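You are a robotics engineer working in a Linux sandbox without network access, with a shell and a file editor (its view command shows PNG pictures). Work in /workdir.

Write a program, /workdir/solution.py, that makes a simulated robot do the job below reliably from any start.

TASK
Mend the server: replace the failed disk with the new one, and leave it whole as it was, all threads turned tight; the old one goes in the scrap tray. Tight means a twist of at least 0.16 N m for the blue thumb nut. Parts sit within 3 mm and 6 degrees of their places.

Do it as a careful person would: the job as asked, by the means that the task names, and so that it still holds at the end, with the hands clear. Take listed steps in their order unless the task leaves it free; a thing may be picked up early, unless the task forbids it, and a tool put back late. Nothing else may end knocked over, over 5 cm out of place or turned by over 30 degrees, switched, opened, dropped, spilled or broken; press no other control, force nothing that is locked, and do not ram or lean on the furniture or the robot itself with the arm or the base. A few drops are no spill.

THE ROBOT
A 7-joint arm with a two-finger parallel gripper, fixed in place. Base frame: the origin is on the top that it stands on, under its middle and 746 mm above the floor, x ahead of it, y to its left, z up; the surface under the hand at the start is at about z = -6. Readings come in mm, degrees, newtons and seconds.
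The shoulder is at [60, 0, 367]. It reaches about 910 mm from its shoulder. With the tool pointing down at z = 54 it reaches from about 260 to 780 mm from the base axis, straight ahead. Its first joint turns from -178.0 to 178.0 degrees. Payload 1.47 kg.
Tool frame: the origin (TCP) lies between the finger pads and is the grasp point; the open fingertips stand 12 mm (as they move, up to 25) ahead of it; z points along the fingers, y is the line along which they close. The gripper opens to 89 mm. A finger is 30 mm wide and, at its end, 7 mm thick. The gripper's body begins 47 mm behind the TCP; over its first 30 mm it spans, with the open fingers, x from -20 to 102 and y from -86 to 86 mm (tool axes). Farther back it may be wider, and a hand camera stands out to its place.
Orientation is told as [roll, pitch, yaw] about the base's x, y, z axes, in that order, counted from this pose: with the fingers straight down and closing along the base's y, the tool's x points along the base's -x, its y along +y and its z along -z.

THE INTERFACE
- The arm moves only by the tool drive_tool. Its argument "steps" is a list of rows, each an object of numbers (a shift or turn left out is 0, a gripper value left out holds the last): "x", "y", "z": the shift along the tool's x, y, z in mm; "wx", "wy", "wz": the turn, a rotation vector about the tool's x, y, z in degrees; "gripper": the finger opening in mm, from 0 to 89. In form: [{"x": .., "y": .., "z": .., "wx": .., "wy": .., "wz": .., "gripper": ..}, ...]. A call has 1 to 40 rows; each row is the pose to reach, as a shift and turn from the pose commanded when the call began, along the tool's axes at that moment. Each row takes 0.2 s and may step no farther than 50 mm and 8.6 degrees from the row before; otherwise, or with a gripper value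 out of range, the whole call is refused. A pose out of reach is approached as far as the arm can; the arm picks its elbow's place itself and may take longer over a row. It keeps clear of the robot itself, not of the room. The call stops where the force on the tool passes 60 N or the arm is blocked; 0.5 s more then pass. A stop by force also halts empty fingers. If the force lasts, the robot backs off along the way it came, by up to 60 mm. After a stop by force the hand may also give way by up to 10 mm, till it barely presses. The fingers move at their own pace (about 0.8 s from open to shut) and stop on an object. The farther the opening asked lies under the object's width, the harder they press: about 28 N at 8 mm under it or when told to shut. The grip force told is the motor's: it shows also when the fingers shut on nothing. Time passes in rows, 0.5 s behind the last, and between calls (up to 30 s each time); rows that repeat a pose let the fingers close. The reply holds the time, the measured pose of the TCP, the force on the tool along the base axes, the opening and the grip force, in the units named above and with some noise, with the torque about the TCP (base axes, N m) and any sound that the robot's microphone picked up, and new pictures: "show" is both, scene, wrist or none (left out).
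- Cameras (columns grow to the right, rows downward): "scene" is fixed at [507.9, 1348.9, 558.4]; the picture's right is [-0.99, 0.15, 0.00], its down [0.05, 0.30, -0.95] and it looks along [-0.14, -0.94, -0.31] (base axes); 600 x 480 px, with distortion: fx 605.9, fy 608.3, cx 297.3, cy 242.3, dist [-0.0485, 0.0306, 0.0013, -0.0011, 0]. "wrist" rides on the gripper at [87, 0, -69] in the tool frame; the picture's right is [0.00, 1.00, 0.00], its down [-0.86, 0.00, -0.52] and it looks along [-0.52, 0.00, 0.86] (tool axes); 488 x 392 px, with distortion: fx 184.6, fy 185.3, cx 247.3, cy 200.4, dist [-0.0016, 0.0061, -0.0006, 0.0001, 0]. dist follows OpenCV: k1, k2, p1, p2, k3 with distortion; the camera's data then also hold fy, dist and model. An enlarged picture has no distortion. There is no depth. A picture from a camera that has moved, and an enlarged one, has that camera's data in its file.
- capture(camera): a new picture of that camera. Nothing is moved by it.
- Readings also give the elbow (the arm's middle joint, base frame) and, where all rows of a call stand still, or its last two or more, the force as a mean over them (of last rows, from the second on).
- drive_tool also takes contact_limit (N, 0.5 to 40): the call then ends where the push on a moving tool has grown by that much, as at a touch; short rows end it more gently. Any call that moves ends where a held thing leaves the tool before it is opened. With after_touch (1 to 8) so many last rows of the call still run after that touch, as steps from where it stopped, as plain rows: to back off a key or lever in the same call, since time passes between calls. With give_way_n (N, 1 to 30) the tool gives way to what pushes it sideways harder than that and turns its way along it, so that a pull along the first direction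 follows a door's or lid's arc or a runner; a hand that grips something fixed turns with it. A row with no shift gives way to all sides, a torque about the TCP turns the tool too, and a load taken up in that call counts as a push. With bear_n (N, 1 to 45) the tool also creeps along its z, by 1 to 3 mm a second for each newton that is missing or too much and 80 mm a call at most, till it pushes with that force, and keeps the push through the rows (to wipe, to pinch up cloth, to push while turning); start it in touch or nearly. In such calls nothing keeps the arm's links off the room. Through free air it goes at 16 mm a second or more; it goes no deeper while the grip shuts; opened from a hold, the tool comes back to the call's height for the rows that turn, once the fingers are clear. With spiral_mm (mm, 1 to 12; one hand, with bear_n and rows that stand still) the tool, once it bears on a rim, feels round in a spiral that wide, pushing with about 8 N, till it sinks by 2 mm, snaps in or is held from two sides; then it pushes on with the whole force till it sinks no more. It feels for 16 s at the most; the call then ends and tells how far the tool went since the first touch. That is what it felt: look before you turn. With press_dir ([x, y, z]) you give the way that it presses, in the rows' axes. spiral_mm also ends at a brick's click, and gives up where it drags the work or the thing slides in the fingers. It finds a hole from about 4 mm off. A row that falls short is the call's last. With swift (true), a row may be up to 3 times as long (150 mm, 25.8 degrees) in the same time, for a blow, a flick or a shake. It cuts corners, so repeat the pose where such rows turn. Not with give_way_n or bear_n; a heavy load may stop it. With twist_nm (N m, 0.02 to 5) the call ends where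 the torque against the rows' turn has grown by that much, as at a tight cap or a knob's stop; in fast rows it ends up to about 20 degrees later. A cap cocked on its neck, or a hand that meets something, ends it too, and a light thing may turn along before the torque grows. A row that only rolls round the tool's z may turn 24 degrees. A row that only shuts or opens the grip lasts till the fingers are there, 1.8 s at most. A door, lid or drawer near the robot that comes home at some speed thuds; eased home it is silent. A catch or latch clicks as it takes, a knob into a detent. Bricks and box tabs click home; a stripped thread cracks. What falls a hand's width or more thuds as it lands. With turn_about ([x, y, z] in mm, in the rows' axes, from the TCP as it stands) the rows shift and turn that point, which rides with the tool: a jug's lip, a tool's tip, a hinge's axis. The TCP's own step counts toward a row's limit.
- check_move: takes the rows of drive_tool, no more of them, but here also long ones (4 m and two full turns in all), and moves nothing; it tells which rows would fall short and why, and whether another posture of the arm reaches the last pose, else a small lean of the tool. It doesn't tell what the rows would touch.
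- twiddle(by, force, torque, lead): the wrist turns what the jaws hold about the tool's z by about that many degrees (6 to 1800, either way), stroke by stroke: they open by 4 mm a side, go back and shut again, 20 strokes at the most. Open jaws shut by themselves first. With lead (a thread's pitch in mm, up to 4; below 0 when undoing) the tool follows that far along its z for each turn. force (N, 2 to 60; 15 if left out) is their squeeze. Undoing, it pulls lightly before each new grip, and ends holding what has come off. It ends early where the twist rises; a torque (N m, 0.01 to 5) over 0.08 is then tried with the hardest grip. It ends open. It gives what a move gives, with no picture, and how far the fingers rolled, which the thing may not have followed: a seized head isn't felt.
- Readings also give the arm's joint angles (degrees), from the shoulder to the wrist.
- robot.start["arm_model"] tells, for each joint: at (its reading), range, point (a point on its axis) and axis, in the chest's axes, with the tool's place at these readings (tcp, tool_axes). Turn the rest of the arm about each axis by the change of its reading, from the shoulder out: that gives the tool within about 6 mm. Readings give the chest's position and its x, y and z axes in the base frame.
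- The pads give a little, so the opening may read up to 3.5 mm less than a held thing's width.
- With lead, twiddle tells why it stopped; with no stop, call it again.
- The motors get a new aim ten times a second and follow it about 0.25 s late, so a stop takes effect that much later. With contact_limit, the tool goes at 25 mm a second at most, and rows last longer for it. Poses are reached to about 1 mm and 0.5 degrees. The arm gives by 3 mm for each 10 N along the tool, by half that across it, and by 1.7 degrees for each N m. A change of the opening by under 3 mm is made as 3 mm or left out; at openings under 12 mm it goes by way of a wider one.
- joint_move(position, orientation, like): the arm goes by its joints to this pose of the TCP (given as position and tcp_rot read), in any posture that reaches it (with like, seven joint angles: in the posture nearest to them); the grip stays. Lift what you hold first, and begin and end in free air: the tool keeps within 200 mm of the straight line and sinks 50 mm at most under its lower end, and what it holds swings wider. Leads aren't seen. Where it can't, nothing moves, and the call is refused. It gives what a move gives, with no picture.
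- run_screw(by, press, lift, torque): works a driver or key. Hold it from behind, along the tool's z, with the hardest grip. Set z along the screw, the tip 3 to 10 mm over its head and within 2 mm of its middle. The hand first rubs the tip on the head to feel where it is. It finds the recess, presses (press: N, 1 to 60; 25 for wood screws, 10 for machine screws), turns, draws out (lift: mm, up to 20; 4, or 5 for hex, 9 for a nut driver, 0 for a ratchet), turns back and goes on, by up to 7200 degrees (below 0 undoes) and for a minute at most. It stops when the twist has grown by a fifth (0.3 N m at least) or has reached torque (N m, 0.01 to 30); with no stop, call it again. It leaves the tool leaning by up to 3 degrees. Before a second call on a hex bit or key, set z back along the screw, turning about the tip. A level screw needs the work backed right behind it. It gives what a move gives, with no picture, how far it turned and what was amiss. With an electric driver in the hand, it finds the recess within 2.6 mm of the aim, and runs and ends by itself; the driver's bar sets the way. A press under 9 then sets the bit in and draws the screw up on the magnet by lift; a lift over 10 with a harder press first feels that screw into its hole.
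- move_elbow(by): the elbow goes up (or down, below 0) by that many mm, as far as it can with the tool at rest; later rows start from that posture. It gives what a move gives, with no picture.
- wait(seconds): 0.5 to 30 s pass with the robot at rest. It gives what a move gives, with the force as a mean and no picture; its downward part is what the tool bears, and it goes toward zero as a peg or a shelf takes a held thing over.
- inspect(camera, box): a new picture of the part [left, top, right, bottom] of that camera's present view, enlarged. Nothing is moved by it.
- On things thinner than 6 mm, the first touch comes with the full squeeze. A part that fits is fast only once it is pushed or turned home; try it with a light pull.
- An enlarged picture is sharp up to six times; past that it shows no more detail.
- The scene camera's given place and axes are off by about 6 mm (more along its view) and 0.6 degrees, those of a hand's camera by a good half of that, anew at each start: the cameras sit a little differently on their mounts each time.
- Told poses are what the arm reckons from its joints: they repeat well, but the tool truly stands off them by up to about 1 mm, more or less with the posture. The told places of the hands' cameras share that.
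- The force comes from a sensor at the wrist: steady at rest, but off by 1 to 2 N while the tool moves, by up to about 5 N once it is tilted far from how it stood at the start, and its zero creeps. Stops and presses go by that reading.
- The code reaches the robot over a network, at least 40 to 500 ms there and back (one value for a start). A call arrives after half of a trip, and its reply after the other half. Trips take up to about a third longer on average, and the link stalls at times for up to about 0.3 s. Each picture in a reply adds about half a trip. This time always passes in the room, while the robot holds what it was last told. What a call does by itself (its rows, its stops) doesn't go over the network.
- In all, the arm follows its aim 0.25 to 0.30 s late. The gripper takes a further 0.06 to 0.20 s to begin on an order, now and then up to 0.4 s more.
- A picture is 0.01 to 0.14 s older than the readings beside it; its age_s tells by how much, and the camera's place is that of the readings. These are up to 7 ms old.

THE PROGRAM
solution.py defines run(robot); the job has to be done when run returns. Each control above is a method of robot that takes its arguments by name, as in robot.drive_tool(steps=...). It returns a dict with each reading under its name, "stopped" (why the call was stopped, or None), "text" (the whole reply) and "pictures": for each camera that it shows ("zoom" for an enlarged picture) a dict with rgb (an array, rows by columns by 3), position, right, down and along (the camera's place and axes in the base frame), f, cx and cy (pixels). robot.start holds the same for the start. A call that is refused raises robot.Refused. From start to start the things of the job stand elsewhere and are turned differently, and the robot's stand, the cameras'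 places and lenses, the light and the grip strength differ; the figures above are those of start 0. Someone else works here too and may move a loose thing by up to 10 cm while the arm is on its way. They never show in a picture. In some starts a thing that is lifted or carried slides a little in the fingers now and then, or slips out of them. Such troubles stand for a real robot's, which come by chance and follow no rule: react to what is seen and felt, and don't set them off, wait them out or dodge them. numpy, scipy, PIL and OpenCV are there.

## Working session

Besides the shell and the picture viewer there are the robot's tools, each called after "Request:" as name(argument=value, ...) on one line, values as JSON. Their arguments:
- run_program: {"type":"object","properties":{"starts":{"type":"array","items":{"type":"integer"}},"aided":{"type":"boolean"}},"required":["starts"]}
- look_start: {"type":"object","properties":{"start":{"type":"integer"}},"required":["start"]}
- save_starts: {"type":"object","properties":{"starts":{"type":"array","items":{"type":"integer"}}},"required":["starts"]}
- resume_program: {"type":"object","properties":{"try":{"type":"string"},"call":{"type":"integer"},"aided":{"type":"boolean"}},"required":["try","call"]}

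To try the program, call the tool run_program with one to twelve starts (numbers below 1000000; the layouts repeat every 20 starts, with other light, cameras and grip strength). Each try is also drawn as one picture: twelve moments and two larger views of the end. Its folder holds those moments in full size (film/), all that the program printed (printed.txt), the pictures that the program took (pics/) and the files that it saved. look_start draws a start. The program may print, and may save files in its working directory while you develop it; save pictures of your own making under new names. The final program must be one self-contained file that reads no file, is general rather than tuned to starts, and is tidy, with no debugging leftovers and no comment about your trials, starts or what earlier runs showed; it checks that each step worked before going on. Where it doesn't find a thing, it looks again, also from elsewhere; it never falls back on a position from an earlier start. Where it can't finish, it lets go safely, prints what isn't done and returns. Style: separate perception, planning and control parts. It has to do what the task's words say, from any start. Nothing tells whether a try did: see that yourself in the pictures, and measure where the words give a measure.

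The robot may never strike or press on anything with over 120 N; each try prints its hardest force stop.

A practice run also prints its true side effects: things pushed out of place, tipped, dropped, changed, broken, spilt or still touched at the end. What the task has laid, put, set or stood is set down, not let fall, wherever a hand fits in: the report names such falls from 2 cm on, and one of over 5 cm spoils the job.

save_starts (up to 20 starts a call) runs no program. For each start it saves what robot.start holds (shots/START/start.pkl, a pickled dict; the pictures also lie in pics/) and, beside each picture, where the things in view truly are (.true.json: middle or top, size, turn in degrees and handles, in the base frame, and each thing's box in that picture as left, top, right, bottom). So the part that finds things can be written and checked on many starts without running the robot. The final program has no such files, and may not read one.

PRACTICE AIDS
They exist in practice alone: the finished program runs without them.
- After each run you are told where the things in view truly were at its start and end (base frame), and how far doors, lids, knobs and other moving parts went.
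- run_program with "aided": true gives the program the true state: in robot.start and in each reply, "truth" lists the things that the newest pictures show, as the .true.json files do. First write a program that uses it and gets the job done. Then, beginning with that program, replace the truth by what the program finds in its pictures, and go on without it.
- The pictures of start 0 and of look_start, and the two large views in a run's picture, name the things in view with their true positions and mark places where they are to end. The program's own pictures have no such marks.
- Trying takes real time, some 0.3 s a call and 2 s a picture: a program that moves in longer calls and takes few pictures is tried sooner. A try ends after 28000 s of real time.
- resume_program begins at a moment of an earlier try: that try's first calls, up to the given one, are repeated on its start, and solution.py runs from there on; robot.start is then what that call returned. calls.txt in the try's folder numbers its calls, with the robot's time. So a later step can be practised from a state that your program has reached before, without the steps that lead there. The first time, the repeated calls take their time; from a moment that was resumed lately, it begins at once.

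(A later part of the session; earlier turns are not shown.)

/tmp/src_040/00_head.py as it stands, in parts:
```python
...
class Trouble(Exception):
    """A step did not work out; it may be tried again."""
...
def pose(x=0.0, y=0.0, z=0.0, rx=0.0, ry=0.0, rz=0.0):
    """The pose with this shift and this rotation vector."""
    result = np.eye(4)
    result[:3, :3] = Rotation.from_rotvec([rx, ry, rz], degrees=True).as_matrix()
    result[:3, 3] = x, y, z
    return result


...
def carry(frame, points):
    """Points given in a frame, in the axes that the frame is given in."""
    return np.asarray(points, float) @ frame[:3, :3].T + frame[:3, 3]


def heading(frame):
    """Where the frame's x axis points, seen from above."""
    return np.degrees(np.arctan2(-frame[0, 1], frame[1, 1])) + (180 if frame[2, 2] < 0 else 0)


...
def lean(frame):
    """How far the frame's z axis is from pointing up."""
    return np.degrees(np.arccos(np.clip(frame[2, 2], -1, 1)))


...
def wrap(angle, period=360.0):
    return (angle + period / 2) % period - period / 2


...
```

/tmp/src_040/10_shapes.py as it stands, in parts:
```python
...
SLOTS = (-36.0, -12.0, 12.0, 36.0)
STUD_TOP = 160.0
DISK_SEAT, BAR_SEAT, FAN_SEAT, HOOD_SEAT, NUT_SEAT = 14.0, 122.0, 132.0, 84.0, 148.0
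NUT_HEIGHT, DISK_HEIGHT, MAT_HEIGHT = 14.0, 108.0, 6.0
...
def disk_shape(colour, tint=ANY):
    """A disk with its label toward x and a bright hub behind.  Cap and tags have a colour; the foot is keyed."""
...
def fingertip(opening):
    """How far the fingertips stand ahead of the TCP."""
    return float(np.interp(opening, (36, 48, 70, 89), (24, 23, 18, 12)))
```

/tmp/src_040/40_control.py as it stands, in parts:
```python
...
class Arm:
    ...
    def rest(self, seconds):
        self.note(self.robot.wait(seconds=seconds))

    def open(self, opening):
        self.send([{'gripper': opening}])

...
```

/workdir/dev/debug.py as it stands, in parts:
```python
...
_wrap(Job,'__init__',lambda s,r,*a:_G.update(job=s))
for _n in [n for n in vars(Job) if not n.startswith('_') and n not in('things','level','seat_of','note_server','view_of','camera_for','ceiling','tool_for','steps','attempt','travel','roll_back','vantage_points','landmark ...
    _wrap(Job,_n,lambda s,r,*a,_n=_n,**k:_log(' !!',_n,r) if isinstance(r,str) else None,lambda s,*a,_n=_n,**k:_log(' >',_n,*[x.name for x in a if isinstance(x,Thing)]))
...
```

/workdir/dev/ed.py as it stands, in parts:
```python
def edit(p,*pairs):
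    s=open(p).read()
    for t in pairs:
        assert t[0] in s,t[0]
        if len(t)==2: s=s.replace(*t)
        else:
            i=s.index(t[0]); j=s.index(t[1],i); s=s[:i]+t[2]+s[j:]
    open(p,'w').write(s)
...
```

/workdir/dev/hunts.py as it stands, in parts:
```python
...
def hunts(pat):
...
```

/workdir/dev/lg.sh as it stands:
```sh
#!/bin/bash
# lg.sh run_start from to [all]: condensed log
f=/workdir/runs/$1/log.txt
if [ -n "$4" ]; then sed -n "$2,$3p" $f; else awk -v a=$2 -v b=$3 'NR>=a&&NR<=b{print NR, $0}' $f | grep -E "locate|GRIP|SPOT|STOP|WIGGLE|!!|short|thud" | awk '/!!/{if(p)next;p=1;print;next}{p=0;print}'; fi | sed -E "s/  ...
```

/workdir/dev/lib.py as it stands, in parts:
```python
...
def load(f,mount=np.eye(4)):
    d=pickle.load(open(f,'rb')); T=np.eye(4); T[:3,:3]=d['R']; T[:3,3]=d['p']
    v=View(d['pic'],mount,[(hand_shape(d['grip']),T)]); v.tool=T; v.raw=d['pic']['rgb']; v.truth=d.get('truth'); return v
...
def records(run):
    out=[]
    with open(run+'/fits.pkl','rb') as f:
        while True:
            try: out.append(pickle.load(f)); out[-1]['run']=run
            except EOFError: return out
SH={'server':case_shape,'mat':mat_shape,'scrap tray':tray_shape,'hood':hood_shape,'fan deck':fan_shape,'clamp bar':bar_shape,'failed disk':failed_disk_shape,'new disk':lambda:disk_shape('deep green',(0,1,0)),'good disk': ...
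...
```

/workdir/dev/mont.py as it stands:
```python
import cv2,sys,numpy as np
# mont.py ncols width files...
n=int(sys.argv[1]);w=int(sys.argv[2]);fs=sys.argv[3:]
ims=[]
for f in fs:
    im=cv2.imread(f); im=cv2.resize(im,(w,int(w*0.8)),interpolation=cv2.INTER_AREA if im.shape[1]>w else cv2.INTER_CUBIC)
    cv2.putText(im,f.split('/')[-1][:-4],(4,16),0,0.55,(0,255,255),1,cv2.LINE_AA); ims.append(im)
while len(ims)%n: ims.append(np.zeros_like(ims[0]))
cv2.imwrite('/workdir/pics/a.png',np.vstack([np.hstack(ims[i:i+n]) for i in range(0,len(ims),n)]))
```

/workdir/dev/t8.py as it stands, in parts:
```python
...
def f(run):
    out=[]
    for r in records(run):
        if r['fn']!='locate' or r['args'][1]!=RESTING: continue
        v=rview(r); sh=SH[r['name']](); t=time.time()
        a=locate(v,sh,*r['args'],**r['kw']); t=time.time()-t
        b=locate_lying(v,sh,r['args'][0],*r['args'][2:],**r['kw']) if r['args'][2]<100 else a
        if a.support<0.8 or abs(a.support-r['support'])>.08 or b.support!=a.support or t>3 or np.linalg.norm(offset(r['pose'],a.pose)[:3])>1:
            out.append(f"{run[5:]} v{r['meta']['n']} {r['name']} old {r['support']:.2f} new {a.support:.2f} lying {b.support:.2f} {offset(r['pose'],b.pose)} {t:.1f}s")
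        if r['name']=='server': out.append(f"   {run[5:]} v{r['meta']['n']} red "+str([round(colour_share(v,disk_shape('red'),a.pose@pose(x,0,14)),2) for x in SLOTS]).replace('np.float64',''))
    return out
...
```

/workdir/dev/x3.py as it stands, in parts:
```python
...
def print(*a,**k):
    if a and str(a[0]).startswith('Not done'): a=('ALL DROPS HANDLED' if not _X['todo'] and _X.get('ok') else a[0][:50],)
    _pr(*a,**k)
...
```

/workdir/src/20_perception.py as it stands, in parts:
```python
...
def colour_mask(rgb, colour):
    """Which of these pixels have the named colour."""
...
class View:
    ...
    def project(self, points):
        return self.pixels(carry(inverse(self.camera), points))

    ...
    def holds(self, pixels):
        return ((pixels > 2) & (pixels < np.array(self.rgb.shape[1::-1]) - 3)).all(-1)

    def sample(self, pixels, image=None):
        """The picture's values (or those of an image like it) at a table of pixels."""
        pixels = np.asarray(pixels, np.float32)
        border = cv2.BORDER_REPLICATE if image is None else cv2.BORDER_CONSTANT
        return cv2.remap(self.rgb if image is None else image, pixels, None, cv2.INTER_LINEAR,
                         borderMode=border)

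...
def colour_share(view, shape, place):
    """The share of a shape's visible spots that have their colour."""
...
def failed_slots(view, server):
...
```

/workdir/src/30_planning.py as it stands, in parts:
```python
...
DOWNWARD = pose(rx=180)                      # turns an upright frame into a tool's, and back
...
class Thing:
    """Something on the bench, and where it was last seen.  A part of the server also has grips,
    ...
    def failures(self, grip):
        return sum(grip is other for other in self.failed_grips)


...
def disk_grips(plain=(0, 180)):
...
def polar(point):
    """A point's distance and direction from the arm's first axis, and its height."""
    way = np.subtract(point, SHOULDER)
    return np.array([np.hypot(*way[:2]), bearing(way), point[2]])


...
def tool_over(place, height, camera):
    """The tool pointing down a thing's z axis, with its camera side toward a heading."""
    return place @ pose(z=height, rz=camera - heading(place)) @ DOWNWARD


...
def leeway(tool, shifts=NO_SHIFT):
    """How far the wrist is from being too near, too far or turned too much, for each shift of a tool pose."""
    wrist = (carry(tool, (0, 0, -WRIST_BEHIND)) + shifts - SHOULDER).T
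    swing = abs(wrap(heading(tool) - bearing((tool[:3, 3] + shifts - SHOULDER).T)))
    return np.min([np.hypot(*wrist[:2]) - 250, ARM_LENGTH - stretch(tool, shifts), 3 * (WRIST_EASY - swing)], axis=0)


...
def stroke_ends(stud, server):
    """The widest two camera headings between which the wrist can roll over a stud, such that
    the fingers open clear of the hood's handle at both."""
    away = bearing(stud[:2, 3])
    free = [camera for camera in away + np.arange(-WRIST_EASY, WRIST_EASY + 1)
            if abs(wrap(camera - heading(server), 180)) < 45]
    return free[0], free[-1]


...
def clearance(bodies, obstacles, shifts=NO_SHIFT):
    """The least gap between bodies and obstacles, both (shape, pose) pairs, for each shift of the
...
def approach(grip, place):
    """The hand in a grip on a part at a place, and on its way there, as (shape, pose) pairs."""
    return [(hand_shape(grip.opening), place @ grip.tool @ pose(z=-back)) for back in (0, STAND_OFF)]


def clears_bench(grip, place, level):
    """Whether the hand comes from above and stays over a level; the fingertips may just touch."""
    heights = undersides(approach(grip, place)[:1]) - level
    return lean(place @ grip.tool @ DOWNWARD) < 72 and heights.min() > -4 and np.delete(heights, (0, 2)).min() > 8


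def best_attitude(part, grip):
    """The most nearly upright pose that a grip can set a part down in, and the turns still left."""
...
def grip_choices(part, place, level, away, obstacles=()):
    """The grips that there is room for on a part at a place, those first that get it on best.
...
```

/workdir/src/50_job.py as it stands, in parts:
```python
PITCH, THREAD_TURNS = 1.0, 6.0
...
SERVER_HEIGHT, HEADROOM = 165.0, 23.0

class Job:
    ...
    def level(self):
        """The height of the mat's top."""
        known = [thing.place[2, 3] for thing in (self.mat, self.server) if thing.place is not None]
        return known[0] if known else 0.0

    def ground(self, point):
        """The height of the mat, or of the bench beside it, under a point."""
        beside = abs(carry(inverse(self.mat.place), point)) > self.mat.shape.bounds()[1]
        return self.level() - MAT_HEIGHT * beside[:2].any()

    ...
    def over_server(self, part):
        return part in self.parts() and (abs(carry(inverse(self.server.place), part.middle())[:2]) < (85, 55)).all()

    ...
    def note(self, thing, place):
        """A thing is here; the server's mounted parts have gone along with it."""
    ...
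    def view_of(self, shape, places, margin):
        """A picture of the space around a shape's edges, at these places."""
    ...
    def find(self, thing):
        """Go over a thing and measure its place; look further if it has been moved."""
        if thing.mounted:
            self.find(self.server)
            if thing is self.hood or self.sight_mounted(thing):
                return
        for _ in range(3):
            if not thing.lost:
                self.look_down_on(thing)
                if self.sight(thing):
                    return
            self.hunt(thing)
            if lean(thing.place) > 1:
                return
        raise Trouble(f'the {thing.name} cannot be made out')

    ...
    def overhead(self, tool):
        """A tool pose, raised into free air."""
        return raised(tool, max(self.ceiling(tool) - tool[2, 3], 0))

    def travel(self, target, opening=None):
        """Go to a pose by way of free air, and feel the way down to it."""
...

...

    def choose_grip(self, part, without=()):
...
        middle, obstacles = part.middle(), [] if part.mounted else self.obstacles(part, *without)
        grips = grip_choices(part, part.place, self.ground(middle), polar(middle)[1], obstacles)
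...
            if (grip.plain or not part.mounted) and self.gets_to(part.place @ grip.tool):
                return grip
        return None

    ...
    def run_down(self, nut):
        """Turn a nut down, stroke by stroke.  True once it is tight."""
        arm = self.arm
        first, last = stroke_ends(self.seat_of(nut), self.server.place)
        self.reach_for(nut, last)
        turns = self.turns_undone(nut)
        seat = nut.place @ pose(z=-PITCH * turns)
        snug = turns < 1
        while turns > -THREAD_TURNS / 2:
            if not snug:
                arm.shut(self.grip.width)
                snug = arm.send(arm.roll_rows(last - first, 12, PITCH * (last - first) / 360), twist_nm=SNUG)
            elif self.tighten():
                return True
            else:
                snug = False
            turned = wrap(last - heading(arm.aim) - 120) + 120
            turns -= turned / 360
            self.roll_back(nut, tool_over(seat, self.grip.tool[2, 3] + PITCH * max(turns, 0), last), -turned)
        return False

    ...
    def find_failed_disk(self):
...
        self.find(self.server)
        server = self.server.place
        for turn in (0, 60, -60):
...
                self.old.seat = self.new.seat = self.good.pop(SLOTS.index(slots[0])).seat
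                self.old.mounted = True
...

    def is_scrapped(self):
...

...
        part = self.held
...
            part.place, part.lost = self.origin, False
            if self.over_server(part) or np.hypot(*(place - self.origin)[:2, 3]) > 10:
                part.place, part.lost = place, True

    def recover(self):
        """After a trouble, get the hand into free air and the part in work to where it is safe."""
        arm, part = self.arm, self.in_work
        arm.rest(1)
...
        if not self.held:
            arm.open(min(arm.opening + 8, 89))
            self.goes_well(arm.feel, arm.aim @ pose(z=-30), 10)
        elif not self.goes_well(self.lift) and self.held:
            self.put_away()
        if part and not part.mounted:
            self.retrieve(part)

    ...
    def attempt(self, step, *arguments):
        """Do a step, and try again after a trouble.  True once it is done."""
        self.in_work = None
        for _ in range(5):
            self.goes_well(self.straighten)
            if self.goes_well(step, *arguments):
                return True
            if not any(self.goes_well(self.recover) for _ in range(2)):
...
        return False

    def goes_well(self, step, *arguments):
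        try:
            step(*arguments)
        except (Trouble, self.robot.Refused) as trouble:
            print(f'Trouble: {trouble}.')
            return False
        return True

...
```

```bash
cd /workdir; cp -r src /tmp/src_040; cat dev/ed.py; cat > /tmp/e.py <<'E'
exec(open('/workdir/dev/ed.py').read())
edit(P,('''    """The slots whose disk has a red cap."""
    shares = [colour_share(view, disk_shape('red'), server @ pose(x, 0, DISK_SEAT)) for x in SLOTS]
    return [x for x, share in zip(SLOTS, shares) if share > max(0.3, 0.6 * max(shares))]
''','''    """The slots whose disk has a red cap.  Only the tops count: a side takes on its neighbour's colour."""
    tops = [[(x, y, DISK_SEAT + DISK_HEIGHT) for y in (-30, -25, -20, 20, 25, 30)] for x in SLOTS]
    red = colour_mask(view.sample(view.project(carry(server, tops))), 'red')
    return [x for x, share in zip(SLOTS, red.mean(1)) if share > 0.5]
'''))
edit(L,('180)) < 52]','180)) < 45]'))
edit(J,('''        self.find(self.server)
        slots = failed_slots(self.view_of(self.server.shape, [self.server.place], 5), self.server.place)
        if len(slots) != 1:
            raise Trouble(f'{len(slots)} disks are marked as failed')
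        self.old.seat = self.new.seat = self.good.pop(SLOTS.index(slots[0])).seat
        self.old.mounted = True
        self.note(self.server, self.server.place)
''','''        """Tell the failed disk by its cap, from one side after another."""
        self.find(self.server)
        server = self.server.place
        for turn in (0, 60, -60):
            self.travel(self.overhead(tool_over(server, STUD_TOP + 84, heading(server) + turn)))
            slots = failed_slots(self.view_of(self.server.shape, [server], 5), server)
            if len(slots) == 1:
                self.old.seat = self.new.seat = self.good.pop(SLOTS.index(slots[0])).seat
                self.old.mounted = True
                return self.note(self.server, server)
        raise Trouble('no single disk is marked as failed')
'''),
('''TIGHT, AMPLE = 0.16, 0.26                    # N m: the twist that a nut needs, and that with a margin
''','''TIGHT, SNUG, AMPLE = 0.16, 0.18, 0.26        # N m: what a nut needs, what ends a fast stroke, and what is aimed at
'''),
('twist_nm=0.18','twist_nm=SNUG'),
('''    def choose_grip(self, part, without=()):
        """The best grip that there is room for on a part, or would be without some others; those
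        that have failed come last."""
        middle, obstacles = part.middle(), [] if part.mounted else self.obstacles(part, *without)
        grips = grip_choices(part, part.place, self.ground(middle), polar(middle)[1], obstacles)
        for grip in sorted(grips, key=lambda grip: part.failures(grip) + (leeway(part.place @ grip.tool)[0] < 0)):
''','''    def drawbacks(self, part, grip):
        """How much speaks against a grip: failures, a strained arm, the mat's rim between the fingers."""
        tool = part.place @ grip.tool
        tips = carry(tool, [(0, side * (grip.opening / 2 + 3), fingertip(grip.width)) for side in (-1, 1)])
        astride = self.ground(tips[0]) != self.ground(tips[1]) and tips[:, 2].min() < self.level() + 3
        return part.failures(grip) + int(leeway(tool)[0] < 0) + int(astride)

    def choose_grip(self, part, without=()):
        """The best grip that there is room for on a part, or would be without some others."""
        middle, obstacles = part.middle(), [] if part.mounted else self.obstacles(part, *without)
        grips = grip_choices(part, part.place, self.ground(middle), polar(middle)[1], obstacles)
        for grip in sorted(grips, key=lambda grip: self.drawbacks(part, grip)):
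'''),
('''    def recover(self):
        """After a trouble, get the hand into free air and the part in work to where it is safe."""
        arm, part = self.arm, self.in_work
        arm.rest(1)
        if self.held and not arm.holds(self.grip.width):
            self.held, place = None, arm.tool @ self.hold
            part.place, part.lost = self.origin, False
            if self.over_server(part) or np.hypot(*(place - self.origin)[:2, 3]) > 10:
                part.place, part.lost = place, True
        if not self.held:
''','''    def notice_loss(self):
        """A part that has left the fingers is lost, unless it fell back to where it lay."""
        part = self.held
        if part and not self.arm.holds(self.grip.width):
            self.held, place = None, self.arm.tool @ self.hold
            part.place, part.lost = self.origin, False
            if self.over_server(part) or np.hypot(*(place - self.origin)[:2, 3]) > 10:
                part.place, part.lost = place, True

    def recover(self):
        """After a trouble, get the hand into free air and the part in work to where it is safe."""
        arm, part = self.arm, self.in_work
        arm.rest(1)
        self.notice_loss()
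        if not self.held:
'''),
('''            any(self.goes_well(self.recover) for _ in range(2))
''','''            if not any(self.goes_well(self.recover) for _ in range(2)):
                self.notice_loss()
'''))
E
python3 /tmp/e.py && dev/build.sh && awk 'length>120' src/*.py; cat dev/build.sh; cat dev/sum.py
```

```text
def edit(p,*pairs):
    s=open(p).read()
    for t in pairs:
        assert t[0] in s,t[0]
        if len(t)==2: s=s.replace(*t)
        else:
            i=s.index(t[0]); j=s.index(t[1],i); s=s[:i]+t[2]+s[j:]
    open(p,'w').write(s)
H,S,P,L,C,J=['/workdir/src/'+n+'.py' for n in ('00_head','10_shapes','20_perception','30_planning','40_control','50_job')]
2179 solution.py
#!/bin/bash
# build.sh [final] ; extra dev files may follow "dev"
cd /workdir
if [ "$1" = final ]; then cat src/*.py > solution.py; else cat src/*.py dev/debug.py "${@:2}" > solution.py; fi
python3 -c "import solution" && wc -l solution.py
import sys,re,glob
for run in sorted(glob.glob(f'runs/{sys.argv[1]}*'),key=lambda r:int(r.split('start')[1])):
    L=open(run+'/log.txt').read().split('\n'); tq=[];on=False;weak=[];wig=[];tr=[];part='';snd=[];slide=[]
    for i,l in enumerate(L):
        m=re.search(r'> (?:grasp|pick_up) (.*)',l)
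        if m: part=m.group(1)[:6]
        if '> tighten' in l: on=True; tq.append([])
        elif on and 'send' in l:
            if "'gripper': 33" in l or 'send 1 ' not in l: on=False
            elif 'wz' in l: tq[-1].append(round(100*float(re.search(r"Tz (\S+)",l).group(1))))
        m=re.search(r'locate\w* v(\d+) (.*) sup (\S+)',l)
        if m and float(m.group(3))<0.78: weak.append(f'v{int(m.group(1))}:{m.group(2)[:6]}={m.group(3)}')
        if 'locate_held' in l:
            d=[float(x) for x in re.search(r' d \[(.*)\]',l).group(1).split()]
            if max(map(abs,d))>2.5: slide.append(f"v{int(m.group(1))}:{part}{[round(x) for x in d]}".replace(' ',''))
        if 'WIGGLE' in l: wig.append(part)
        if '!!' in l and '!!' not in L[i-1]: tr.append(f"L{i+1} {l.split()[0]}s {l.split('!!')[1][:100]} ({part})")
        if 'send' in l and re.search('thud|crack|pop|snap|click',l): snd.append(re.search('thud|crack|pop|snap|click',l).group(0)+':'+part[:3])
    print('==',run[5:],'untwist',sum('UNTWIST' in l for l in L),'wig',*wig,'| snd',*snd)
    print('   tq',*[f'{len(t)}:{t[-3:]}'.replace(' ','') for t in tq],'| weak',*weak[:14],'| slide' if slide else '',*slide)
    for t in tr[:8]: print('   ',t)
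```

Request:
run_program(starts=[78,83,84,85,86,87,88,89,90,91,92,93])

```text
start 78: the program ran to its end; ended at 1179 s after 601 calls; force stops 0; side effects: none; picture: runs/041_start78/film.png
truly, at the start (base frame, mm): silver hood middle [230.0, -405.0, 129.0], turned 135.0 degrees; new disk middle [139.0, -284.0, 58.0], turned 135.0 degrees; blue thumb nut middle [271.0, -446.0, 161.0], turned -167.0 degrees; blue thumb nut middle [190.0, -363.0, 161.0], turned -111.0 degrees; server case middle [230.0, -405.0, 84.0], turned 135.0 degrees; small green work tray middle [223.0, -412.0, 15.0], turned 135.0 degrees
truly, at the end (base frame, mm): silver hood middle [231.0, -405.0, 128.0], turned 135.0 degrees; blue thumb nut middle [271.0, -446.0, 160.0], turned 52.0 degrees; blue thumb nut middle [190.0, -362.0, 160.0], turned 132.0 degrees; failed disk middle [54.0, -221.0, 12.0], turned -153.0 degrees; scrap tray top [59.0, -216.0, 8.0], turned 135.0 degrees; server case middle [231.0, -404.0, 84.0], turned 134.0 degrees; small green work tray middle [223.0, -412.0, 15.0], turned 135.0 degrees; server leaflet middle [21.0, -616.0, 131.0], turned 141.0 degrees; scrap tray middle [59.0, -216.0, 19.0], turned 135.0 degrees
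Trouble: stopped in row 6: the held thing left the tool.
The server is mended.
t 1178.8

start 83: the program ran to its end; ended at 1284 s after 593 calls; force stops 0; side effects: none; picture: runs/041_start83/film.png
truly, at the start (base frame, mm): silver hood middle [488.0, -177.0, 127.0], turned 175.0 degrees; new disk middle [341.0, -144.0, 57.0], turned 175.0 degrees; blue thumb nut middle [546.0, -183.0, 159.0], turned 175.0 degrees; blue thumb nut middle [430.0, -172.0, 159.0], turned 175.0 degrees; scrap tray top [235.0, -144.0, 7.0], turned 175.0 degrees; server case middle [488.0, -177.0, 83.0], turned 175.0 degrees; small green work tray middle [487.0, -187.0, 14.0], turned 175.0 degrees; scrap tray middle [235.0, -144.0, 18.0], turned 175.0 degrees
truly, at the end (base frame, mm): silver hood middle [488.0, -178.0, 127.0], turned 175.0 degrees; blue thumb nut middle [546.0, -183.0, 159.0], turned -172.0 degrees; blue thumb nut middle [430.0, -172.0, 159.0], turned -119.0 degrees; failed disk middle [235.0, -151.0, 11.0], turned -111.0 degrees; scrap tray top [235.0, -144.0, 7.0], turned 175.0 degrees; server case middle [488.0, -177.0, 83.0], turned 175.0 degrees; small green work tray middle [487.0, -187.0, 14.0], turned 175.0 degrees; server leaflet middle [493.0, -486.0, 130.0], turned 178.0 degrees; scrap tray middle [235.0, -144.0, 18.0], turned 175.0 degrees
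Trouble: the fingers are 12 mm apart, not 24.
The server is mended.
t 1284.0

start 84: the program ran to its end; ended at 1411 s after 705 calls; force stops 0; side effects: none; picture: runs/041_start84/film.png
truly, at the start (base frame, mm): silver hood middle [401.0, -303.0, 128.0], turned -59.0 degrees; new disk middle [462.0, -442.0, 57.0], turned -59.0 degrees; blue thumb nut middle [371.0, -254.0, 159.0], turned -59.0 degrees; blue thumb nut middle [431.0, -353.0, 159.0], turned -59.0 degrees; scrap tray top [525.0, -526.0, 7.0], turned -59.0 degrees; server case middle [401.0, -303.0, 83.0], turned -59.0 degrees; server leaflet middle [638.0, -137.0, 130.0], turned -53.0 degrees; small green work tray middle [410.0, -298.0, 14.0], turned -59.0 degrees
truly, at the end (base frame, mm): silver hood middle [400.0, -303.0, 127.0], turned -59.0 degrees; blue thumb nut middle [371.0, -253.0, 159.0], turned -66.0 degrees; blue thumb nut middle [430.0, -353.0, 159.0], turned 60.0 degrees; failed disk middle [521.0, -530.0, 11.0], turned -150.0 degrees; scrap tray top [525.0, -526.0, 7.0], turned -59.0 degrees; server case middle [401.0, -303.0, 83.0], turned -59.0 degrees; small green work tray middle [409.0, -298.0, 14.0], turned -59.0 degrees; server leaflet middle [638.0, -137.0, 130.0], turned -53.0 degrees; scrap tray middle [525.0, -526.0, 18.0], turned -59.0 degrees
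Trouble: stopped in row 7: the held thing left the tool.
Trouble: it found no way there; nothing moved.
Trouble: stopped in row 6: the held thing left the tool.
The server is mended.
t 1411.3

start 85: the program ran to its end; ended at 1470 s after 756 calls; force stops 0; side effects: none; picture: runs/041_start85/film.png
truly, at the start (base frame, mm): silver hood middle [538.0, -179.0, 125.0], turned -171.0 degrees; new disk middle [387.0, -182.0, 54.0], turned -171.0 degrees; blue thumb nut middle [595.0, -170.0, 157.0], turned -110.0 degrees; blue thumb nut middle [481.0, -188.0, 157.0], turned 46.0 degrees; scrap tray top [285.0, -208.0, 4.0], turned -171.0 degrees; scrap tray middle [285.0, -208.0, 15.0], turned -171.0 degrees; server case middle [538.0, -179.0, 80.0], turned -171.0 degrees; small green work tray middle [540.0, -189.0, 11.0], turned -171.0 degrees
truly, at the end (base frame, mm): silver hood middle [537.0, -179.0, 124.0], turned -171.0 degrees; blue thumb nut middle [595.0, -170.0, 156.0], turned 28.0 degrees; blue thumb nut middle [481.0, -188.0, 156.0], turned 178.0 degrees; failed disk middle [287.0, -217.0, 8.0], turned -78.0 degrees; scrap tray top [285.0, -208.0, 4.0], turned -171.0 degrees; server case middle [538.0, -179.0, 80.0], turned -171.0 degrees; small green work tray middle [540.0, -189.0, 11.0], turned -171.0 degrees; server leaflet middle [653.0, -469.0, 127.0], turned -176.0 degrees; scrap tray middle [285.0, -208.0, 15.0], turned -171.0 degrees
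Trouble: stopped in row 10: the held thing left the tool.
Trouble: stopped in row 9: the held thing left the tool.
The server is mended.
t 1469.8

start 86: the program ran to its end; ended at 980 s after 532 calls; force stops 0; side effects: none; picture: runs/041_start86/film.png
truly, at the start (base frame, mm): silver hood middle [492.0, -103.0, 126.0], turned -177.0 degrees; new disk middle [341.0, -91.0, 55.0], turned -177.0 degrees; blue thumb nut middle [550.0, -100.0, 158.0], turned 107.0 degrees; blue thumb nut middle [434.0, -106.0, 158.0], turned 89.0 degrees; scrap tray top [237.0, -106.0, 5.0], turned -177.0 degrees; server leaflet middle [517.0, -384.0, 128.0], turned -179.0 degrees
truly, at the end (base frame, mm): silver hood middle [491.0, -103.0, 125.0], turned -177.0 degrees; blue thumb nut middle [550.0, -99.0, 157.0], turned -54.0 degrees; blue thumb nut middle [434.0, -105.0, 157.0], turned 96.0 degrees; failed disk middle [237.0, -112.0, 9.0], turned -152.0 degrees; scrap tray top [237.0, -106.0, 5.0], turned -177.0 degrees; server case middle [492.0, -102.0, 81.0], turned -177.0 degrees; small green work tray middle [493.0, -113.0, 12.0], turned -177.0 degrees; server leaflet middle [517.0, -384.0, 128.0], turned -179.0 degrees; scrap tray middle [237.0, -106.0, 16.0], turned -177.0 degrees
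The server is mended.
t 980.4

start 87: the program ran to its end; ended at 1095 s after 578 calls; force stops 0; side effects: none; picture: runs/041_start87/film.png
truly, at the start (base frame, mm): silver hood middle [304.0, -399.0, 126.0], turned -82.0 degrees; new disk middle [306.0, -551.0, 56.0], turned -82.0 degrees; blue thumb nut middle [296.0, -342.0, 158.0], turned -39.0 degrees; blue thumb nut middle [312.0, -457.0, 159.0], turned -106.0 degrees; scrap tray top [331.0, -653.0, 6.0], turned -82.0 degrees; server case middle [304.0, -399.0, 82.0], turned -82.0 degrees; small green work tray middle [314.0, -398.0, 13.0], turned -82.0 degrees; server leaflet middle [628.0, -433.0, 128.0], turned -79.0 degrees
truly, at the end (base frame, mm): silver hood middle [304.0, -398.0, 126.0], turned -82.0 degrees; blue thumb nut middle [295.0, -341.0, 157.0], turned -33.0 degrees; blue thumb nut middle [311.0, -456.0, 157.0], turned 169.0 degrees; failed disk middle [326.0, -653.0, 9.0], turned -169.0 degrees; scrap tray top [331.0, -653.0, 6.0], turned -82.0 degrees; server case middle [303.0, -398.0, 82.0], turned -82.0 degrees; small green work tray middle [314.0, -398.0, 13.0], turned -82.0 degrees; scrap tray middle [331.0, -653.0, 17.0], turned -82.0 degrees; server leaflet middle [628.0, -433.0, 128.0], turned -79.0 degrees
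The server is mended.
t 1095.1

start 88: the program ran to its end; ended at 1188 s after 580 calls; force stops 0; side effects: none; picture: runs/041_start88/film.png
truly, at the start (base frame, mm): silver hood middle [436.0, -275.0, 127.0], turned -59.0 degrees; new disk middle [495.0, -414.0, 56.0], turned -59.0 degrees; blue thumb nut middle [406.0, -225.0, 158.0], turned -59.0 degrees; blue thumb nut middle [465.0, -325.0, 158.0], turned -59.0 degrees; scrap tray top [557.0, -499.0, 6.0], turned -59.0 degrees; server case middle [436.0, -275.0, 82.0], turned -59.0 degrees
truly, at the end (base frame, mm): silver hood middle [434.0, -275.0, 126.0], turned -59.0 degrees; blue thumb nut middle [405.0, -225.0, 158.0], turned 166.0 degrees; blue thumb nut middle [464.0, -325.0, 158.0], turned 80.0 degrees; failed disk middle [551.0, -506.0, 10.0], turned -128.0 degrees; scrap tray top [557.0, -500.0, 6.0], turned -59.0 degrees; server case middle [435.0, -275.0, 82.0], turned -60.0 degrees; small green work tray middle [444.0, -270.0, 13.0], turned -59.0 degrees; server leaflet middle [654.0, -43.0, 129.0], turned -61.0 degrees; scrap tray middle [557.0, -500.0, 17.0], turned -59.0 degrees
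Trouble: the arm fell short of its aim.
Trouble: the arm fell short of its aim.
The server is mended.
t 1188.0

start 89: the program ran to its end; ended at 1005 s after 550 calls; force stops 0; side effects: none; picture: runs/041_start89/film.png
truly, at the start (base frame, mm): silver hood middle [395.0, -269.0, 130.0], turned 180.0 degrees; new disk middle [246.0, -247.0, 59.0], turned 180.0 degrees; blue thumb nut middle [453.0, -269.0, 161.0], turned 180.0 degrees; blue thumb nut middle [337.0, -268.0, 161.0], turned -90.0 degrees; scrap tray top [141.0, -256.0, 9.0], turned 180.0 degrees; server case middle [395.0, -269.0, 85.0], turned 180.0 degrees
truly, at the end (base frame, mm): silver hood middle [395.0, -268.0, 130.0], turned 180.0 degrees; blue thumb nut middle [454.0, -269.0, 161.0], turned -172.0 degrees; blue thumb nut middle [338.0, -267.0, 161.0], turned -4.0 degrees; failed disk middle [143.0, -262.0, 13.0], turned -67.0 degrees; scrap tray top [141.0, -256.0, 9.0], turned 179.0 degrees; server case middle [396.0, -268.0, 85.0], turned 179.0 degrees; small green work tray middle [396.0, -278.0, 16.0], turned 180.0 degrees; server leaflet middle [372.0, -577.0, 132.0], turned 179.0 degrees; scrap tray middle [141.0, -256.0, 20.0], turned 179.0 degrees
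The server is mended.
t 1004.8

start 90: the program ran to its end; ended at 1086 s after 557 calls; force stops 0; side effects: none; picture: runs/041_start90/film.png
truly, at the start (base frame, mm): silver hood middle [497.0, -176.0, 124.0], turned -173.0 degrees; new disk middle [346.0, -174.0, 53.0], turned -173.0 degrees; blue thumb nut middle [555.0, -169.0, 155.0], turned -173.0 degrees; blue thumb nut middle [440.0, -183.0, 156.0], turned 119.0 degrees; scrap tray top [243.0, -197.0, 3.0], turned -173.0 degrees; server leaflet middle [439.0, -465.0, 126.0], turned -169.0 degrees; server case middle [497.0, -176.0, 79.0], turned -173.0 degrees; small green work tray middle [499.0, -186.0, 10.0], turned -173.0 degrees; scrap tray middle [243.0, -197.0, 14.0], turned -173.0 degrees
truly, at the end (base frame, mm): silver hood middle [498.0, -176.0, 124.0], turned -173.0 degrees; blue thumb nut middle [554.0, -169.0, 155.0], turned -174.0 degrees; blue thumb nut middle [439.0, -183.0, 155.0], turned 154.0 degrees; failed disk middle [244.0, -206.0, 7.0], turned -97.0 degrees; scrap tray top [243.0, -197.0, 3.0], turned -173.0 degrees; server case middle [497.0, -176.0, 79.0], turned -173.0 degrees; small green work tray middle [498.0, -186.0, 10.0], turned -173.0 degrees; server leaflet middle [439.0, -465.0, 126.0], turned -169.0 degrees; scrap tray middle [243.0, -197.0, 14.0], turned -173.0 degrees
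The server is mended.
t 1085.5

start 91: the program ran to its end; ended at 1094 s after 578 calls; force stops 0; side effects: none; picture: runs/041_start91/film.png
truly, at the start (base frame, mm): silver hood middle [416.0, -225.0, 123.0], turned -176.0 degrees; new disk middle [265.0, -216.0, 52.0], turned -176.0 degrees; blue thumb nut middle [474.0, -221.0, 154.0], turned -176.0 degrees; blue thumb nut middle [358.0, -230.0, 154.0], turned -176.0 degrees; scrap tray top [161.0, -234.0, 2.0], turned -176.0 degrees; server case middle [416.0, -225.0, 78.0], turned -176.0 degrees; scrap tray middle [161.0, -234.0, 13.0], turned -176.0 degrees; small green work tray middle [417.0, -235.0, 9.0], turned -176.0 degrees; server leaflet middle [463.0, -531.0, 125.0], turned -171.0 degrees
truly, at the end (base frame, mm): silver hood middle [416.0, -225.0, 122.0], turned -176.0 degrees; blue thumb nut middle [474.0, -221.0, 154.0], turned -149.0 degrees; blue thumb nut middle [358.0, -229.0, 154.0], turned 70.0 degrees; failed disk middle [161.0, -241.0, 6.0], turned -144.0 degrees; scrap tray top [161.0, -234.0, 2.0], turned -176.0 degrees; server case middle [416.0, -225.0, 78.0], turned -176.0 degrees; small green work tray middle [417.0, -235.0, 9.0], turned -176.0 degrees; server leaflet middle [463.0, -531.0, 125.0], turned -171.0 degrees; scrap tray middle [161.0, -234.0, 13.0], turned -176.0 degrees
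The server is mended.
t 1094.1

start 92: the program ran to its end; ended at 845 s after 406 calls; force stops 0; side effects: none; picture: runs/041_start92/film.png
truly, at the start (base frame, mm): silver hood middle [513.0, -74.0, 124.0], turned -172.0 degrees; new disk middle [361.0, -75.0, 54.0], turned -172.0 degrees; blue thumb nut middle [570.0, -65.0, 155.0], turned -50.0 degrees; blue thumb nut middle [455.0, -82.0, 156.0], turned 96.0 degrees; scrap tray top [259.0, -100.0, 4.0], turned -172.0 degrees; server leaflet middle [558.0, -355.0, 126.0], turned -167.0 degrees; scrap tray middle [259.0, -100.0, 15.0], turned -172.0 degrees
truly, at the end (base frame, mm): yellow clamp bar middle [389.0, -204.0, 5.0], turned -172.0 degrees; twin fan deck middle [486.0, 116.0, 1.0], turned -172.0 degrees; silver hood middle [677.0, 23.0, 40.0], turned -172.0 degrees; good disk middle [548.0, -68.0, 68.0], turned -172.0 degrees; good disk middle [524.0, -72.0, 68.0], turned -172.0 degrees; new disk middle [376.0, -22.0, 21.0], turned -118.0 degrees; good disk middle [477.0, -79.0, 68.0], turned -172.0 degrees; blue thumb nut middle [690.0, -119.0, 7.0], turned 14.0 degrees; blue thumb nut middle [681.0, -56.0, 7.0], turned 16.0 degrees; failed disk middle [259.0, -109.0, 7.0], turned 161.0 degrees; scrap tray top [259.0, -100.0, 4.0], turned -172.0 degrees; server case middle [512.0, -74.0, 80.0], turned -172.0 degrees; scrap tray middle [259.0, -100.0, 15.0], turned -172.0 degrees; small green work tray middle [514.0, -84.0, 11.0], turned -172.0 degrees; server leaflet middle [558.0, -355.0, 126.0], turned -167.0 degrees
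Trouble: stopped in row 5: the held thing left the tool.
Trouble: stopped in row 6: the held thing left the tool.
Trouble: there is no way to grip the new disk.
Trouble: there is no way to grip the new disk.
Trouble: there is no way to grip the new disk.
Trouble: there is no way to grip the new disk.
Trouble: there is no way to grip the new disk.
Trouble: there is no way to grip the new disk.
Trouble: there is no way to grip the new disk.
Trouble: there is no way to grip the new disk.
Trouble: there is no way to grip the new disk.
Trouble: there is no way to grip the new disk.
Trouble: there is no way to grip the new disk.
Not done: fit the new disk; put back the clamp bar; put back the fan deck; put back the hood; tighten the second thumb nut; tighten the first thumb nut.
t 845.2

start 93: the program ran to its end; ended at 1088 s after 593 calls; force stops 0; side effects: none; picture: runs/041_start93/film.png
truly, at the start (base frame, mm): silver hood middle [357.0, 388.0, 130.0], turned 11.0 degrees; new disk middle [508.0, 397.0, 59.0], turned 11.0 degrees; blue thumb nut middle [300.0, 377.0, 162.0], turned 94.0 degrees; blue thumb nut middle [414.0, 399.0, 162.0], turned 152.0 degrees; scrap tray top [609.0, 427.0, 9.0], turned 11.0 degrees
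truly, at the end (base frame, mm): silver hood middle [357.0, 389.0, 130.0], turned 10.0 degrees; blue thumb nut middle [300.0, 377.0, 161.0], turned -50.0 degrees; blue thumb nut middle [414.0, 399.0, 161.0], turned -75.0 degrees; failed disk middle [613.0, 425.0, 13.0], turned -42.0 degrees; scrap tray top [609.0, 428.0, 9.0], turned 11.0 degrees; server case middle [357.0, 388.0, 86.0], turned 11.0 degrees; small green work tray middle [355.0, 398.0, 16.0], turned 11.0 degrees; server leaflet middle [412.0, 702.0, 132.0], turned 9.0 degrees; scrap tray middle [609.0, 428.0, 20.0], turned 11.0 degrees
Trouble: stopped in row 6: the held thing left the tool.
The server is mended.
t 1087.8
```

```bash
cd /workdir; python3 dev/sum.py 041 | cut -c1-200; n=$(grep -n "> fit_new_disk" runs/041_start92/log.txt | head -1 | cut -d: -f1); dev/lg.sh 041_start92 $n $((n+110)) | cut -c1-170; ls runs/041_start92/film
```

```text
== 041_start78 untwist 2 wig | snd pop:fai snap:new
   tq 10:[24,30,33] 6:[27,29,33] | weak v8:scrap =0.76 
    L767 684.7s  lower_into Trouble('stopped in row 6: the held thing left the tool') (hood)
== 041_start83 untwist 7 wig fan de first  | snd pop:fai snap:new
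   tq 9:[26,40,37] 6:[25,39,37] | weak v8:scrap =0.74 v108:first =0.06 
    L1044 985.5s  grasp Trouble('the fingers are 12 mm apart, not 24') (first )
== 041_start84 untwist 15 wig | snd pop:fai thud:new snap:new thud:hoo
   tq 9:[31,28,34] 5:[39,36,25] | weak v8:scrap =0.69 v60:new di=0.09 v61:new di=0.75 
    L575 531.3s  lower_into Trouble('stopped in row 7: the held thing left the tool') (new di)
    L1012 923.1s  lower_into Trouble('stopped in row 6: the held thing left the tool') (hood)
== 041_start85 untwist 4 wig | snd thud:fir thud:fir pop:fai snap:new
   tq 14:[2,3,3] 9:[23,34,41] 14:[7,12,3] 7:[40,40,29] | weak v8:scrap =0.76 v97:clamp =0.22 v98:clamp =0.07 | slide v23:first[0,1,0,0,4,0] v83:failed[-7,0,-1,0,4,0]
    L67 137.1s  park Trouble('stopped in row 10: the held thing left the tool') (first )
    L180 241.1s  park Trouble('stopped in row 9: the held thing left the tool') (first )
== 041_start86 untwist 1 wig | snd pop:fai snap:new
   tq 7:[30,28,40] 6:[35,42,38] | weak v8:scrap =0.74 
== 041_start87 untwist 4 wig | snd pop:fai snap:new
   tq 11:[27,27,36] 8:[36,39,36] | weak v8:scrap =0.74 v90:second=0.03 v91:second=0.00 
== 041_start88 untwist 7 wig new di | snd pop:fai snap:new
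   tq 14:[17,24,43] 8:[33,27,44] | weak v8:scrap =0.73 v82:hood=0.29 v83:hood=0.34 
    L498 496.2s  scrap Trouble('the arm fell short of its aim') (failed)
== 041_start89 untwist 4 wig | snd pop:fai snap:new
   tq 10:[35,30,40] 6:[24,41,34] | weak v8:scrap =0.71 
== 041_start90 untwist 2 wig | snd pop:fai snap:new
   tq 6:[33,31,34] 11:[34,34,39] | weak v8:scrap =0.72 
== 041_start91 untwist 3 wig | snd pop:fai snap:new
   tq 7:[30,30,30] 8:[30,38,43] | weak v8:scrap =0.69 v81:hood=0.37 v82:hood=0.60 
== 041_start92 untwist 1 wig | snd pop:fai thud:new
   tq | weak v64:new di=0.36 v65:new di=0.19 v68:new di=0.75 | slide v50:failed[-1,0,-3,0,0,0]
    L587 487.9s  lift Trouble('stopped in row 5: the held thing left the tool') (new di)
    L676 513.3s  find Trouble('stopped in row 6: the held thing left the tool') (new di)
    L890 611.0s  make_room Trouble('there is no way to grip the new disk') (new di)
    L1090 635.0s  make_room Trouble('there is no way to grip the new disk') (new di)
    L1289 655.5s  make_room Trouble('there is no way to grip the new disk') (new di)
    L1489 677.8s  make_room Trouble('there is no way to grip the new disk') (new di)
    L1690 700.3s  make_room Trouble('there is no way to grip the new disk') (new di)
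    L1889 721.2s  make_room Trouble('there is no way to grip the new disk') (new di)
== 041_start93 untwist 4 wig | snd pop:fai snap:new thud:hoo
   tq 10:[29,38,44] 5:[27,40,35] | weak v8:scrap =0.75 
    L795 638.6s  lower_into Trouble('stopped in row 6: the held thing left the tool') (hood)
513 470 among v055 server sup 0.94 at [-0 0 -0 0 0 ] 0.8s
518 472 among v056 new disk sup 0.92 at [-150 20 0 180 0] 0.4s
574 472 GRIP new disk w70 plain at [0 0 107] z [0 0 -1] x [-1 0 0] [-150 20 0 180 0]
576 476 among v057 new disk sup 0.89 at [-151 20 0 -180 0] 0.8s
580 480 among v058 new disk sup 0.95 at [-151 20 -0 179 0] 0.6s
586 487 send 7 {z: -31.6} {cl: 10} -> [-150 19 137 0 179] F [0, -0, 0] g 57 j -22 -6 8 161 1 24 -23 STOP 5: the held thing left the tool 
587 487 !! lift Trouble(stopped in row 5: the held thing left the tool)
598 493 among v059 new disk sup 0.89 at [-151 19 -0 179 0] 0.6s
603 495 among v060 new disk sup 0.87 at [-151 19 -0 180 0] 0.9s
00_0s.png
01_28s.png
02_79s.png
03_107s.png
04_152s.png
05_195s.png
06_277s.png
07_342s.png
08_473s.png
09_588s.png
10_802s.png
11_845s.png
```

```bash
cd /workdir; dev/lg.sh 041_start92 620 895 | cut -c1-170; sed -n 518,575p runs/041_start92/log.txt | cut -c1-100 | uniq -c | head; python3 dev/mont.py 3 600 runs/041_start92/v068.png runs/041_start92/v069.png runs/041_start92/v070.png
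```

```text
659 495 GRIP new disk w70 plain at [0 0 107] z [0 0 -1] x [-1 0 0] [-151 19 -0 180 0]
661 499 among v061 new disk sup 0.92 at [-151 19 -0 -180 0] 0.3s
663 501 among v062 new disk sup 0.93 at [-151 19 -0 179 0] 0.7s
671 509 held v063 new disk sup 0.93 at [-151 19 41 179 0] 0.2s
675 513 send 7 {x: 151, y: 19.3} -> [-29 2 296 -0 179] F [0, -0, -0] g 57 j -20 -6 9 128 1 57 -19 STOP 6: the held thing left the tool thud
676 513 !! find Trouble(stopped in row 6: the held thing left the tool)
686 519 among v064 new disk sup 0.36 at [-16 -3 14 -0 0 ] 0.7s
691 526 anywhere v065 new disk sup 0.19 at [-40 4 62 177 1] 29.9s
696 555 anywhere v068 new disk sup 0.75 at [-127 70 21 144 89] 62.9s
701 591 anywhere v071 new disk sup 0.78 at [-127 70 20 144 89] 22.0s
706 611 among v074 new disk sup 0.88 at [-84 38 19 144 89] 2.3s
707 611 GRIP new disk None [-84 38 19 144 89]
720 611 GRIP first thumb nut w24 plain at [0 0 26] z [-0 0 -1] x [-0 -1 0] [169 -6 -0 -0 0]
772 611 GRIP second thumb nut w24 plain at [0 0 26] z [-0 -0 -1] x [0.87 -0 0 ] [169 -70 -0 -0 0]
782 611 GRIP hood w14 plain at [0 0 90] z [0 -0 -1] x [1 0 0] [177 72 0 -0 0]
796 611 GRIP fan deck w48 plain at [0 0 25] z [0 -0 -1] x [1 0 0] [0 192 -5 -0 0]
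825 611 GRIP clamp bar w24 plain at [0 0 26] z [0 -0 -1] x [1 0 0] [-141 -111 0 -0 0]
826 611 GRIP new disk None [-84 38 19 144 89]
827 611 GRIP new disk None [-84 38 19 144 89]
828 611 GRIP new disk None [-84 38 19 144 89]
829 611 GRIP new disk None [-84 38 19 144 89]
830 611 GRIP new disk None [-84 38 19 144 89]
831 611 GRIP new disk None [-84 38 19 144 89]
832 611 GRIP new disk None [-84 38 19 144 89]
833 611 GRIP new disk None [-84 38 19 144 89]
834 611 GRIP new disk None [-84 38 19 144 89]
835 611 GRIP new disk None [-84 38 19 144 89]
836 611 GRIP new disk None [-84 38 19 144 89]
837 611 GRIP new disk None [-84 38 19 144 89]
838 611 GRIP new disk None [-84 38 19 144 89]
839 611 GRIP new disk None [-84 38 19 144 89]
840 611 GRIP new disk None [-84 38 19 144 89]
841 611 GRIP new disk None [-84 38 19 144 89]
842 611 GRIP new disk None [-84 38 19 144 89]
843 611 GRIP new disk None [-84 38 19 144 89]
844 611 GRIP new disk None [-84 38 19 144 89]
845 611 GRIP new disk None [-84 38 19 144 89]
846 611 GRIP new disk None [-84 38 19 144 89]
847 611 GRIP new disk None [-84 38 19 144 89]
848 611 GRIP new disk None [-84 38 19 144 89]
849 611 GRIP new disk None [-84 38 19 144 89]
850 611 GRIP new disk None [-84 38 19 144 89]
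851 611 GRIP new disk None [-84 38 19 144 89]
852 611 GRIP new disk None [-84 38 19 144 89]
853 611 GRIP new disk None [-84 38 19 144 89]
854 611 GRIP new disk None [-84 38 19 144 89]
855 611 GRIP new disk None [-84 38 19 144 89]
856 611 GRIP new disk None [-84 38 19 144 89]
857 611 GRIP new disk None [-84 38 19 144 89]
890 611 !! make_room Trouble(there is no way to grip the new disk)
      1   472.7     locate_among v056 new disk sup 0.92 at [-150.7   20.     0.8  180.     0.4] d [-0.43  0.
     54   472.7  > drawbacks new disk
      1   472.7 check every row is in reach
      1   472.7   GRIP new disk w70 plain at [  0.   0. 107.] z [ 0.  0. -1.] x [-1.  0.  0.] [-150.7   20. 
      1   476.6     send 12 {'x': 0.7, 'z': 55.8} {'contact_limit': 8} -> [-149.8   20.3  157.4   -0.1  179.
```

View /workdir/pics/a.png

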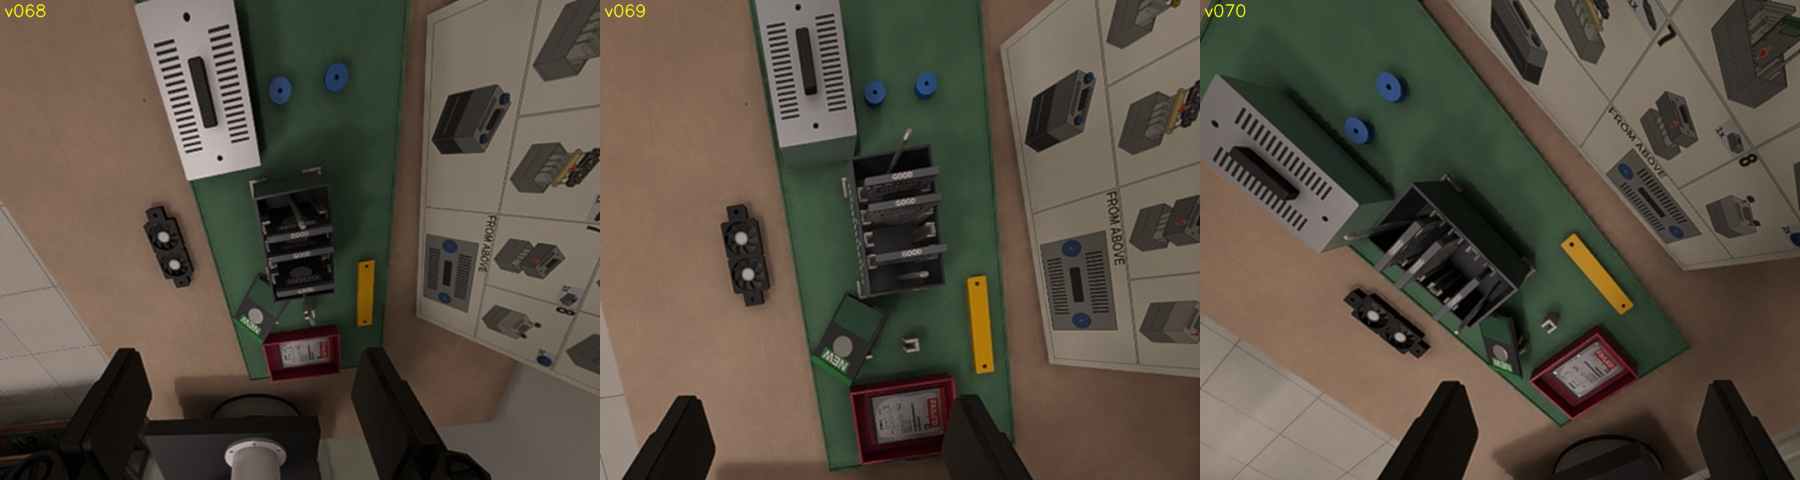

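```bash
cd /workdir; sed -i "s/'choose_grip','gets_to')/'choose_grip','gets_to','drawbacks','notice_loss','choose_push')/" dev/debug.py; cat dev/t22.py | head -60; cat > dev/t31.py <<'E'
exec(open('/workdir/dev/lib.py').read())
run='/workdir/runs/041_start92'
H=[]
with open(run+'/hunts.pkl','rb') as f:
    while True:
        try: H.append(pickle.load(f))
        except EOFError: break
h=H[-1]; pl=h['places']; srv=h['server']; mat=pl['mat']
SH['stand of the new disk']=stand_shape
obs={n:(SH[n](),p) for n,p in pl.items() if n not in('mat','new disk')}
place=records(run)[-1]['pose']
part=Thing('d',SH['new disk'](),disk_grips()); part.place=place
level=mat[2,3]; away=polar(part.middle())[1]
for g in part.grips:
    tool=place@g.tool; hands=approach(g,place)
    if not clears_bench(g,place,level): continue
    c={n[:6]:round(clearance(hands,[o])[0],1) for n,o in obs.items()}
    print(g.width,g.tool[:3,3].round(),'tilt',round(lean(tool@DOWNWARD)),'swing',round(wrap(heading(tool)-away)),'lee',leeway(tool).round(),{k:v for k,v in c.items() if v<3},best_attitude(part,g)[1])
E
python3 dev/t31.py | sed 's/np.float64//g'
```

```text
exec(open('/workdir/dev/lib.py').read())
p=Thing('n',nut_shape(),nut_grips()); print(len(p.grips))
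obs=[(case_shape(),pose()),(hood_shape(),pose(z=84)),(fan_shape(),pose(z=132))]
rng=np.random.default_rng(0)
for name,lev,X,Y in (('hood',148,(-70,70),(-40,40)),('mat',0,(-130,130),(-100,100))):
  for att,_ in (ATTITUDES[0],ATTITUDES[2],ATTITUDES[3]):
    n=0;bad=[];t=time.time()
    while n<40:
        pl=pose(rng.uniform(*X),rng.uniform(*Y),lev,rz=rng.uniform(0,360))@at_rest(p.shape,att)
        if clearance([(p.shape,raised(pl,.1))],obs)[0]<=0 or (not lev and abs(pl[0,3])<80 and abs(pl[1,3])<50): continue
        n+=1
        if not grip_choices(p,pl,0,0,obs): bad.append([*carry(pl,p.shape.middle())[:2].round().astype(int).tolist(),int(heading(pl))])
    print(name,lean(att),len(bad),str(bad[:8]).replace(' ',''),'%.2f'%((time.time()-t)/40))
for att,_ in ATTITUDES[2:4]:
    pl=at_rest(p.shape,att)
    for k in range(3):
        g=grip_choices(p,pl,0,30)[0]; print(round(lean(pl)),round(wrap(heading(pl@g.tool))),g.plain,g.width,end=' | ')
        if g.plain: break
        pl=parking_poses(p,g,0)[0][0]
    print()
```

```bash
cd /workdir; python3 dev/mont.py 3 600 runs/041_start92/v071.png runs/041_start92/v072.png runs/041_start92/v073.png runs/041_start92/v074.png runs/041_start92/v056.png runs/041_start92/v063.png
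```

```text
(no output)
```

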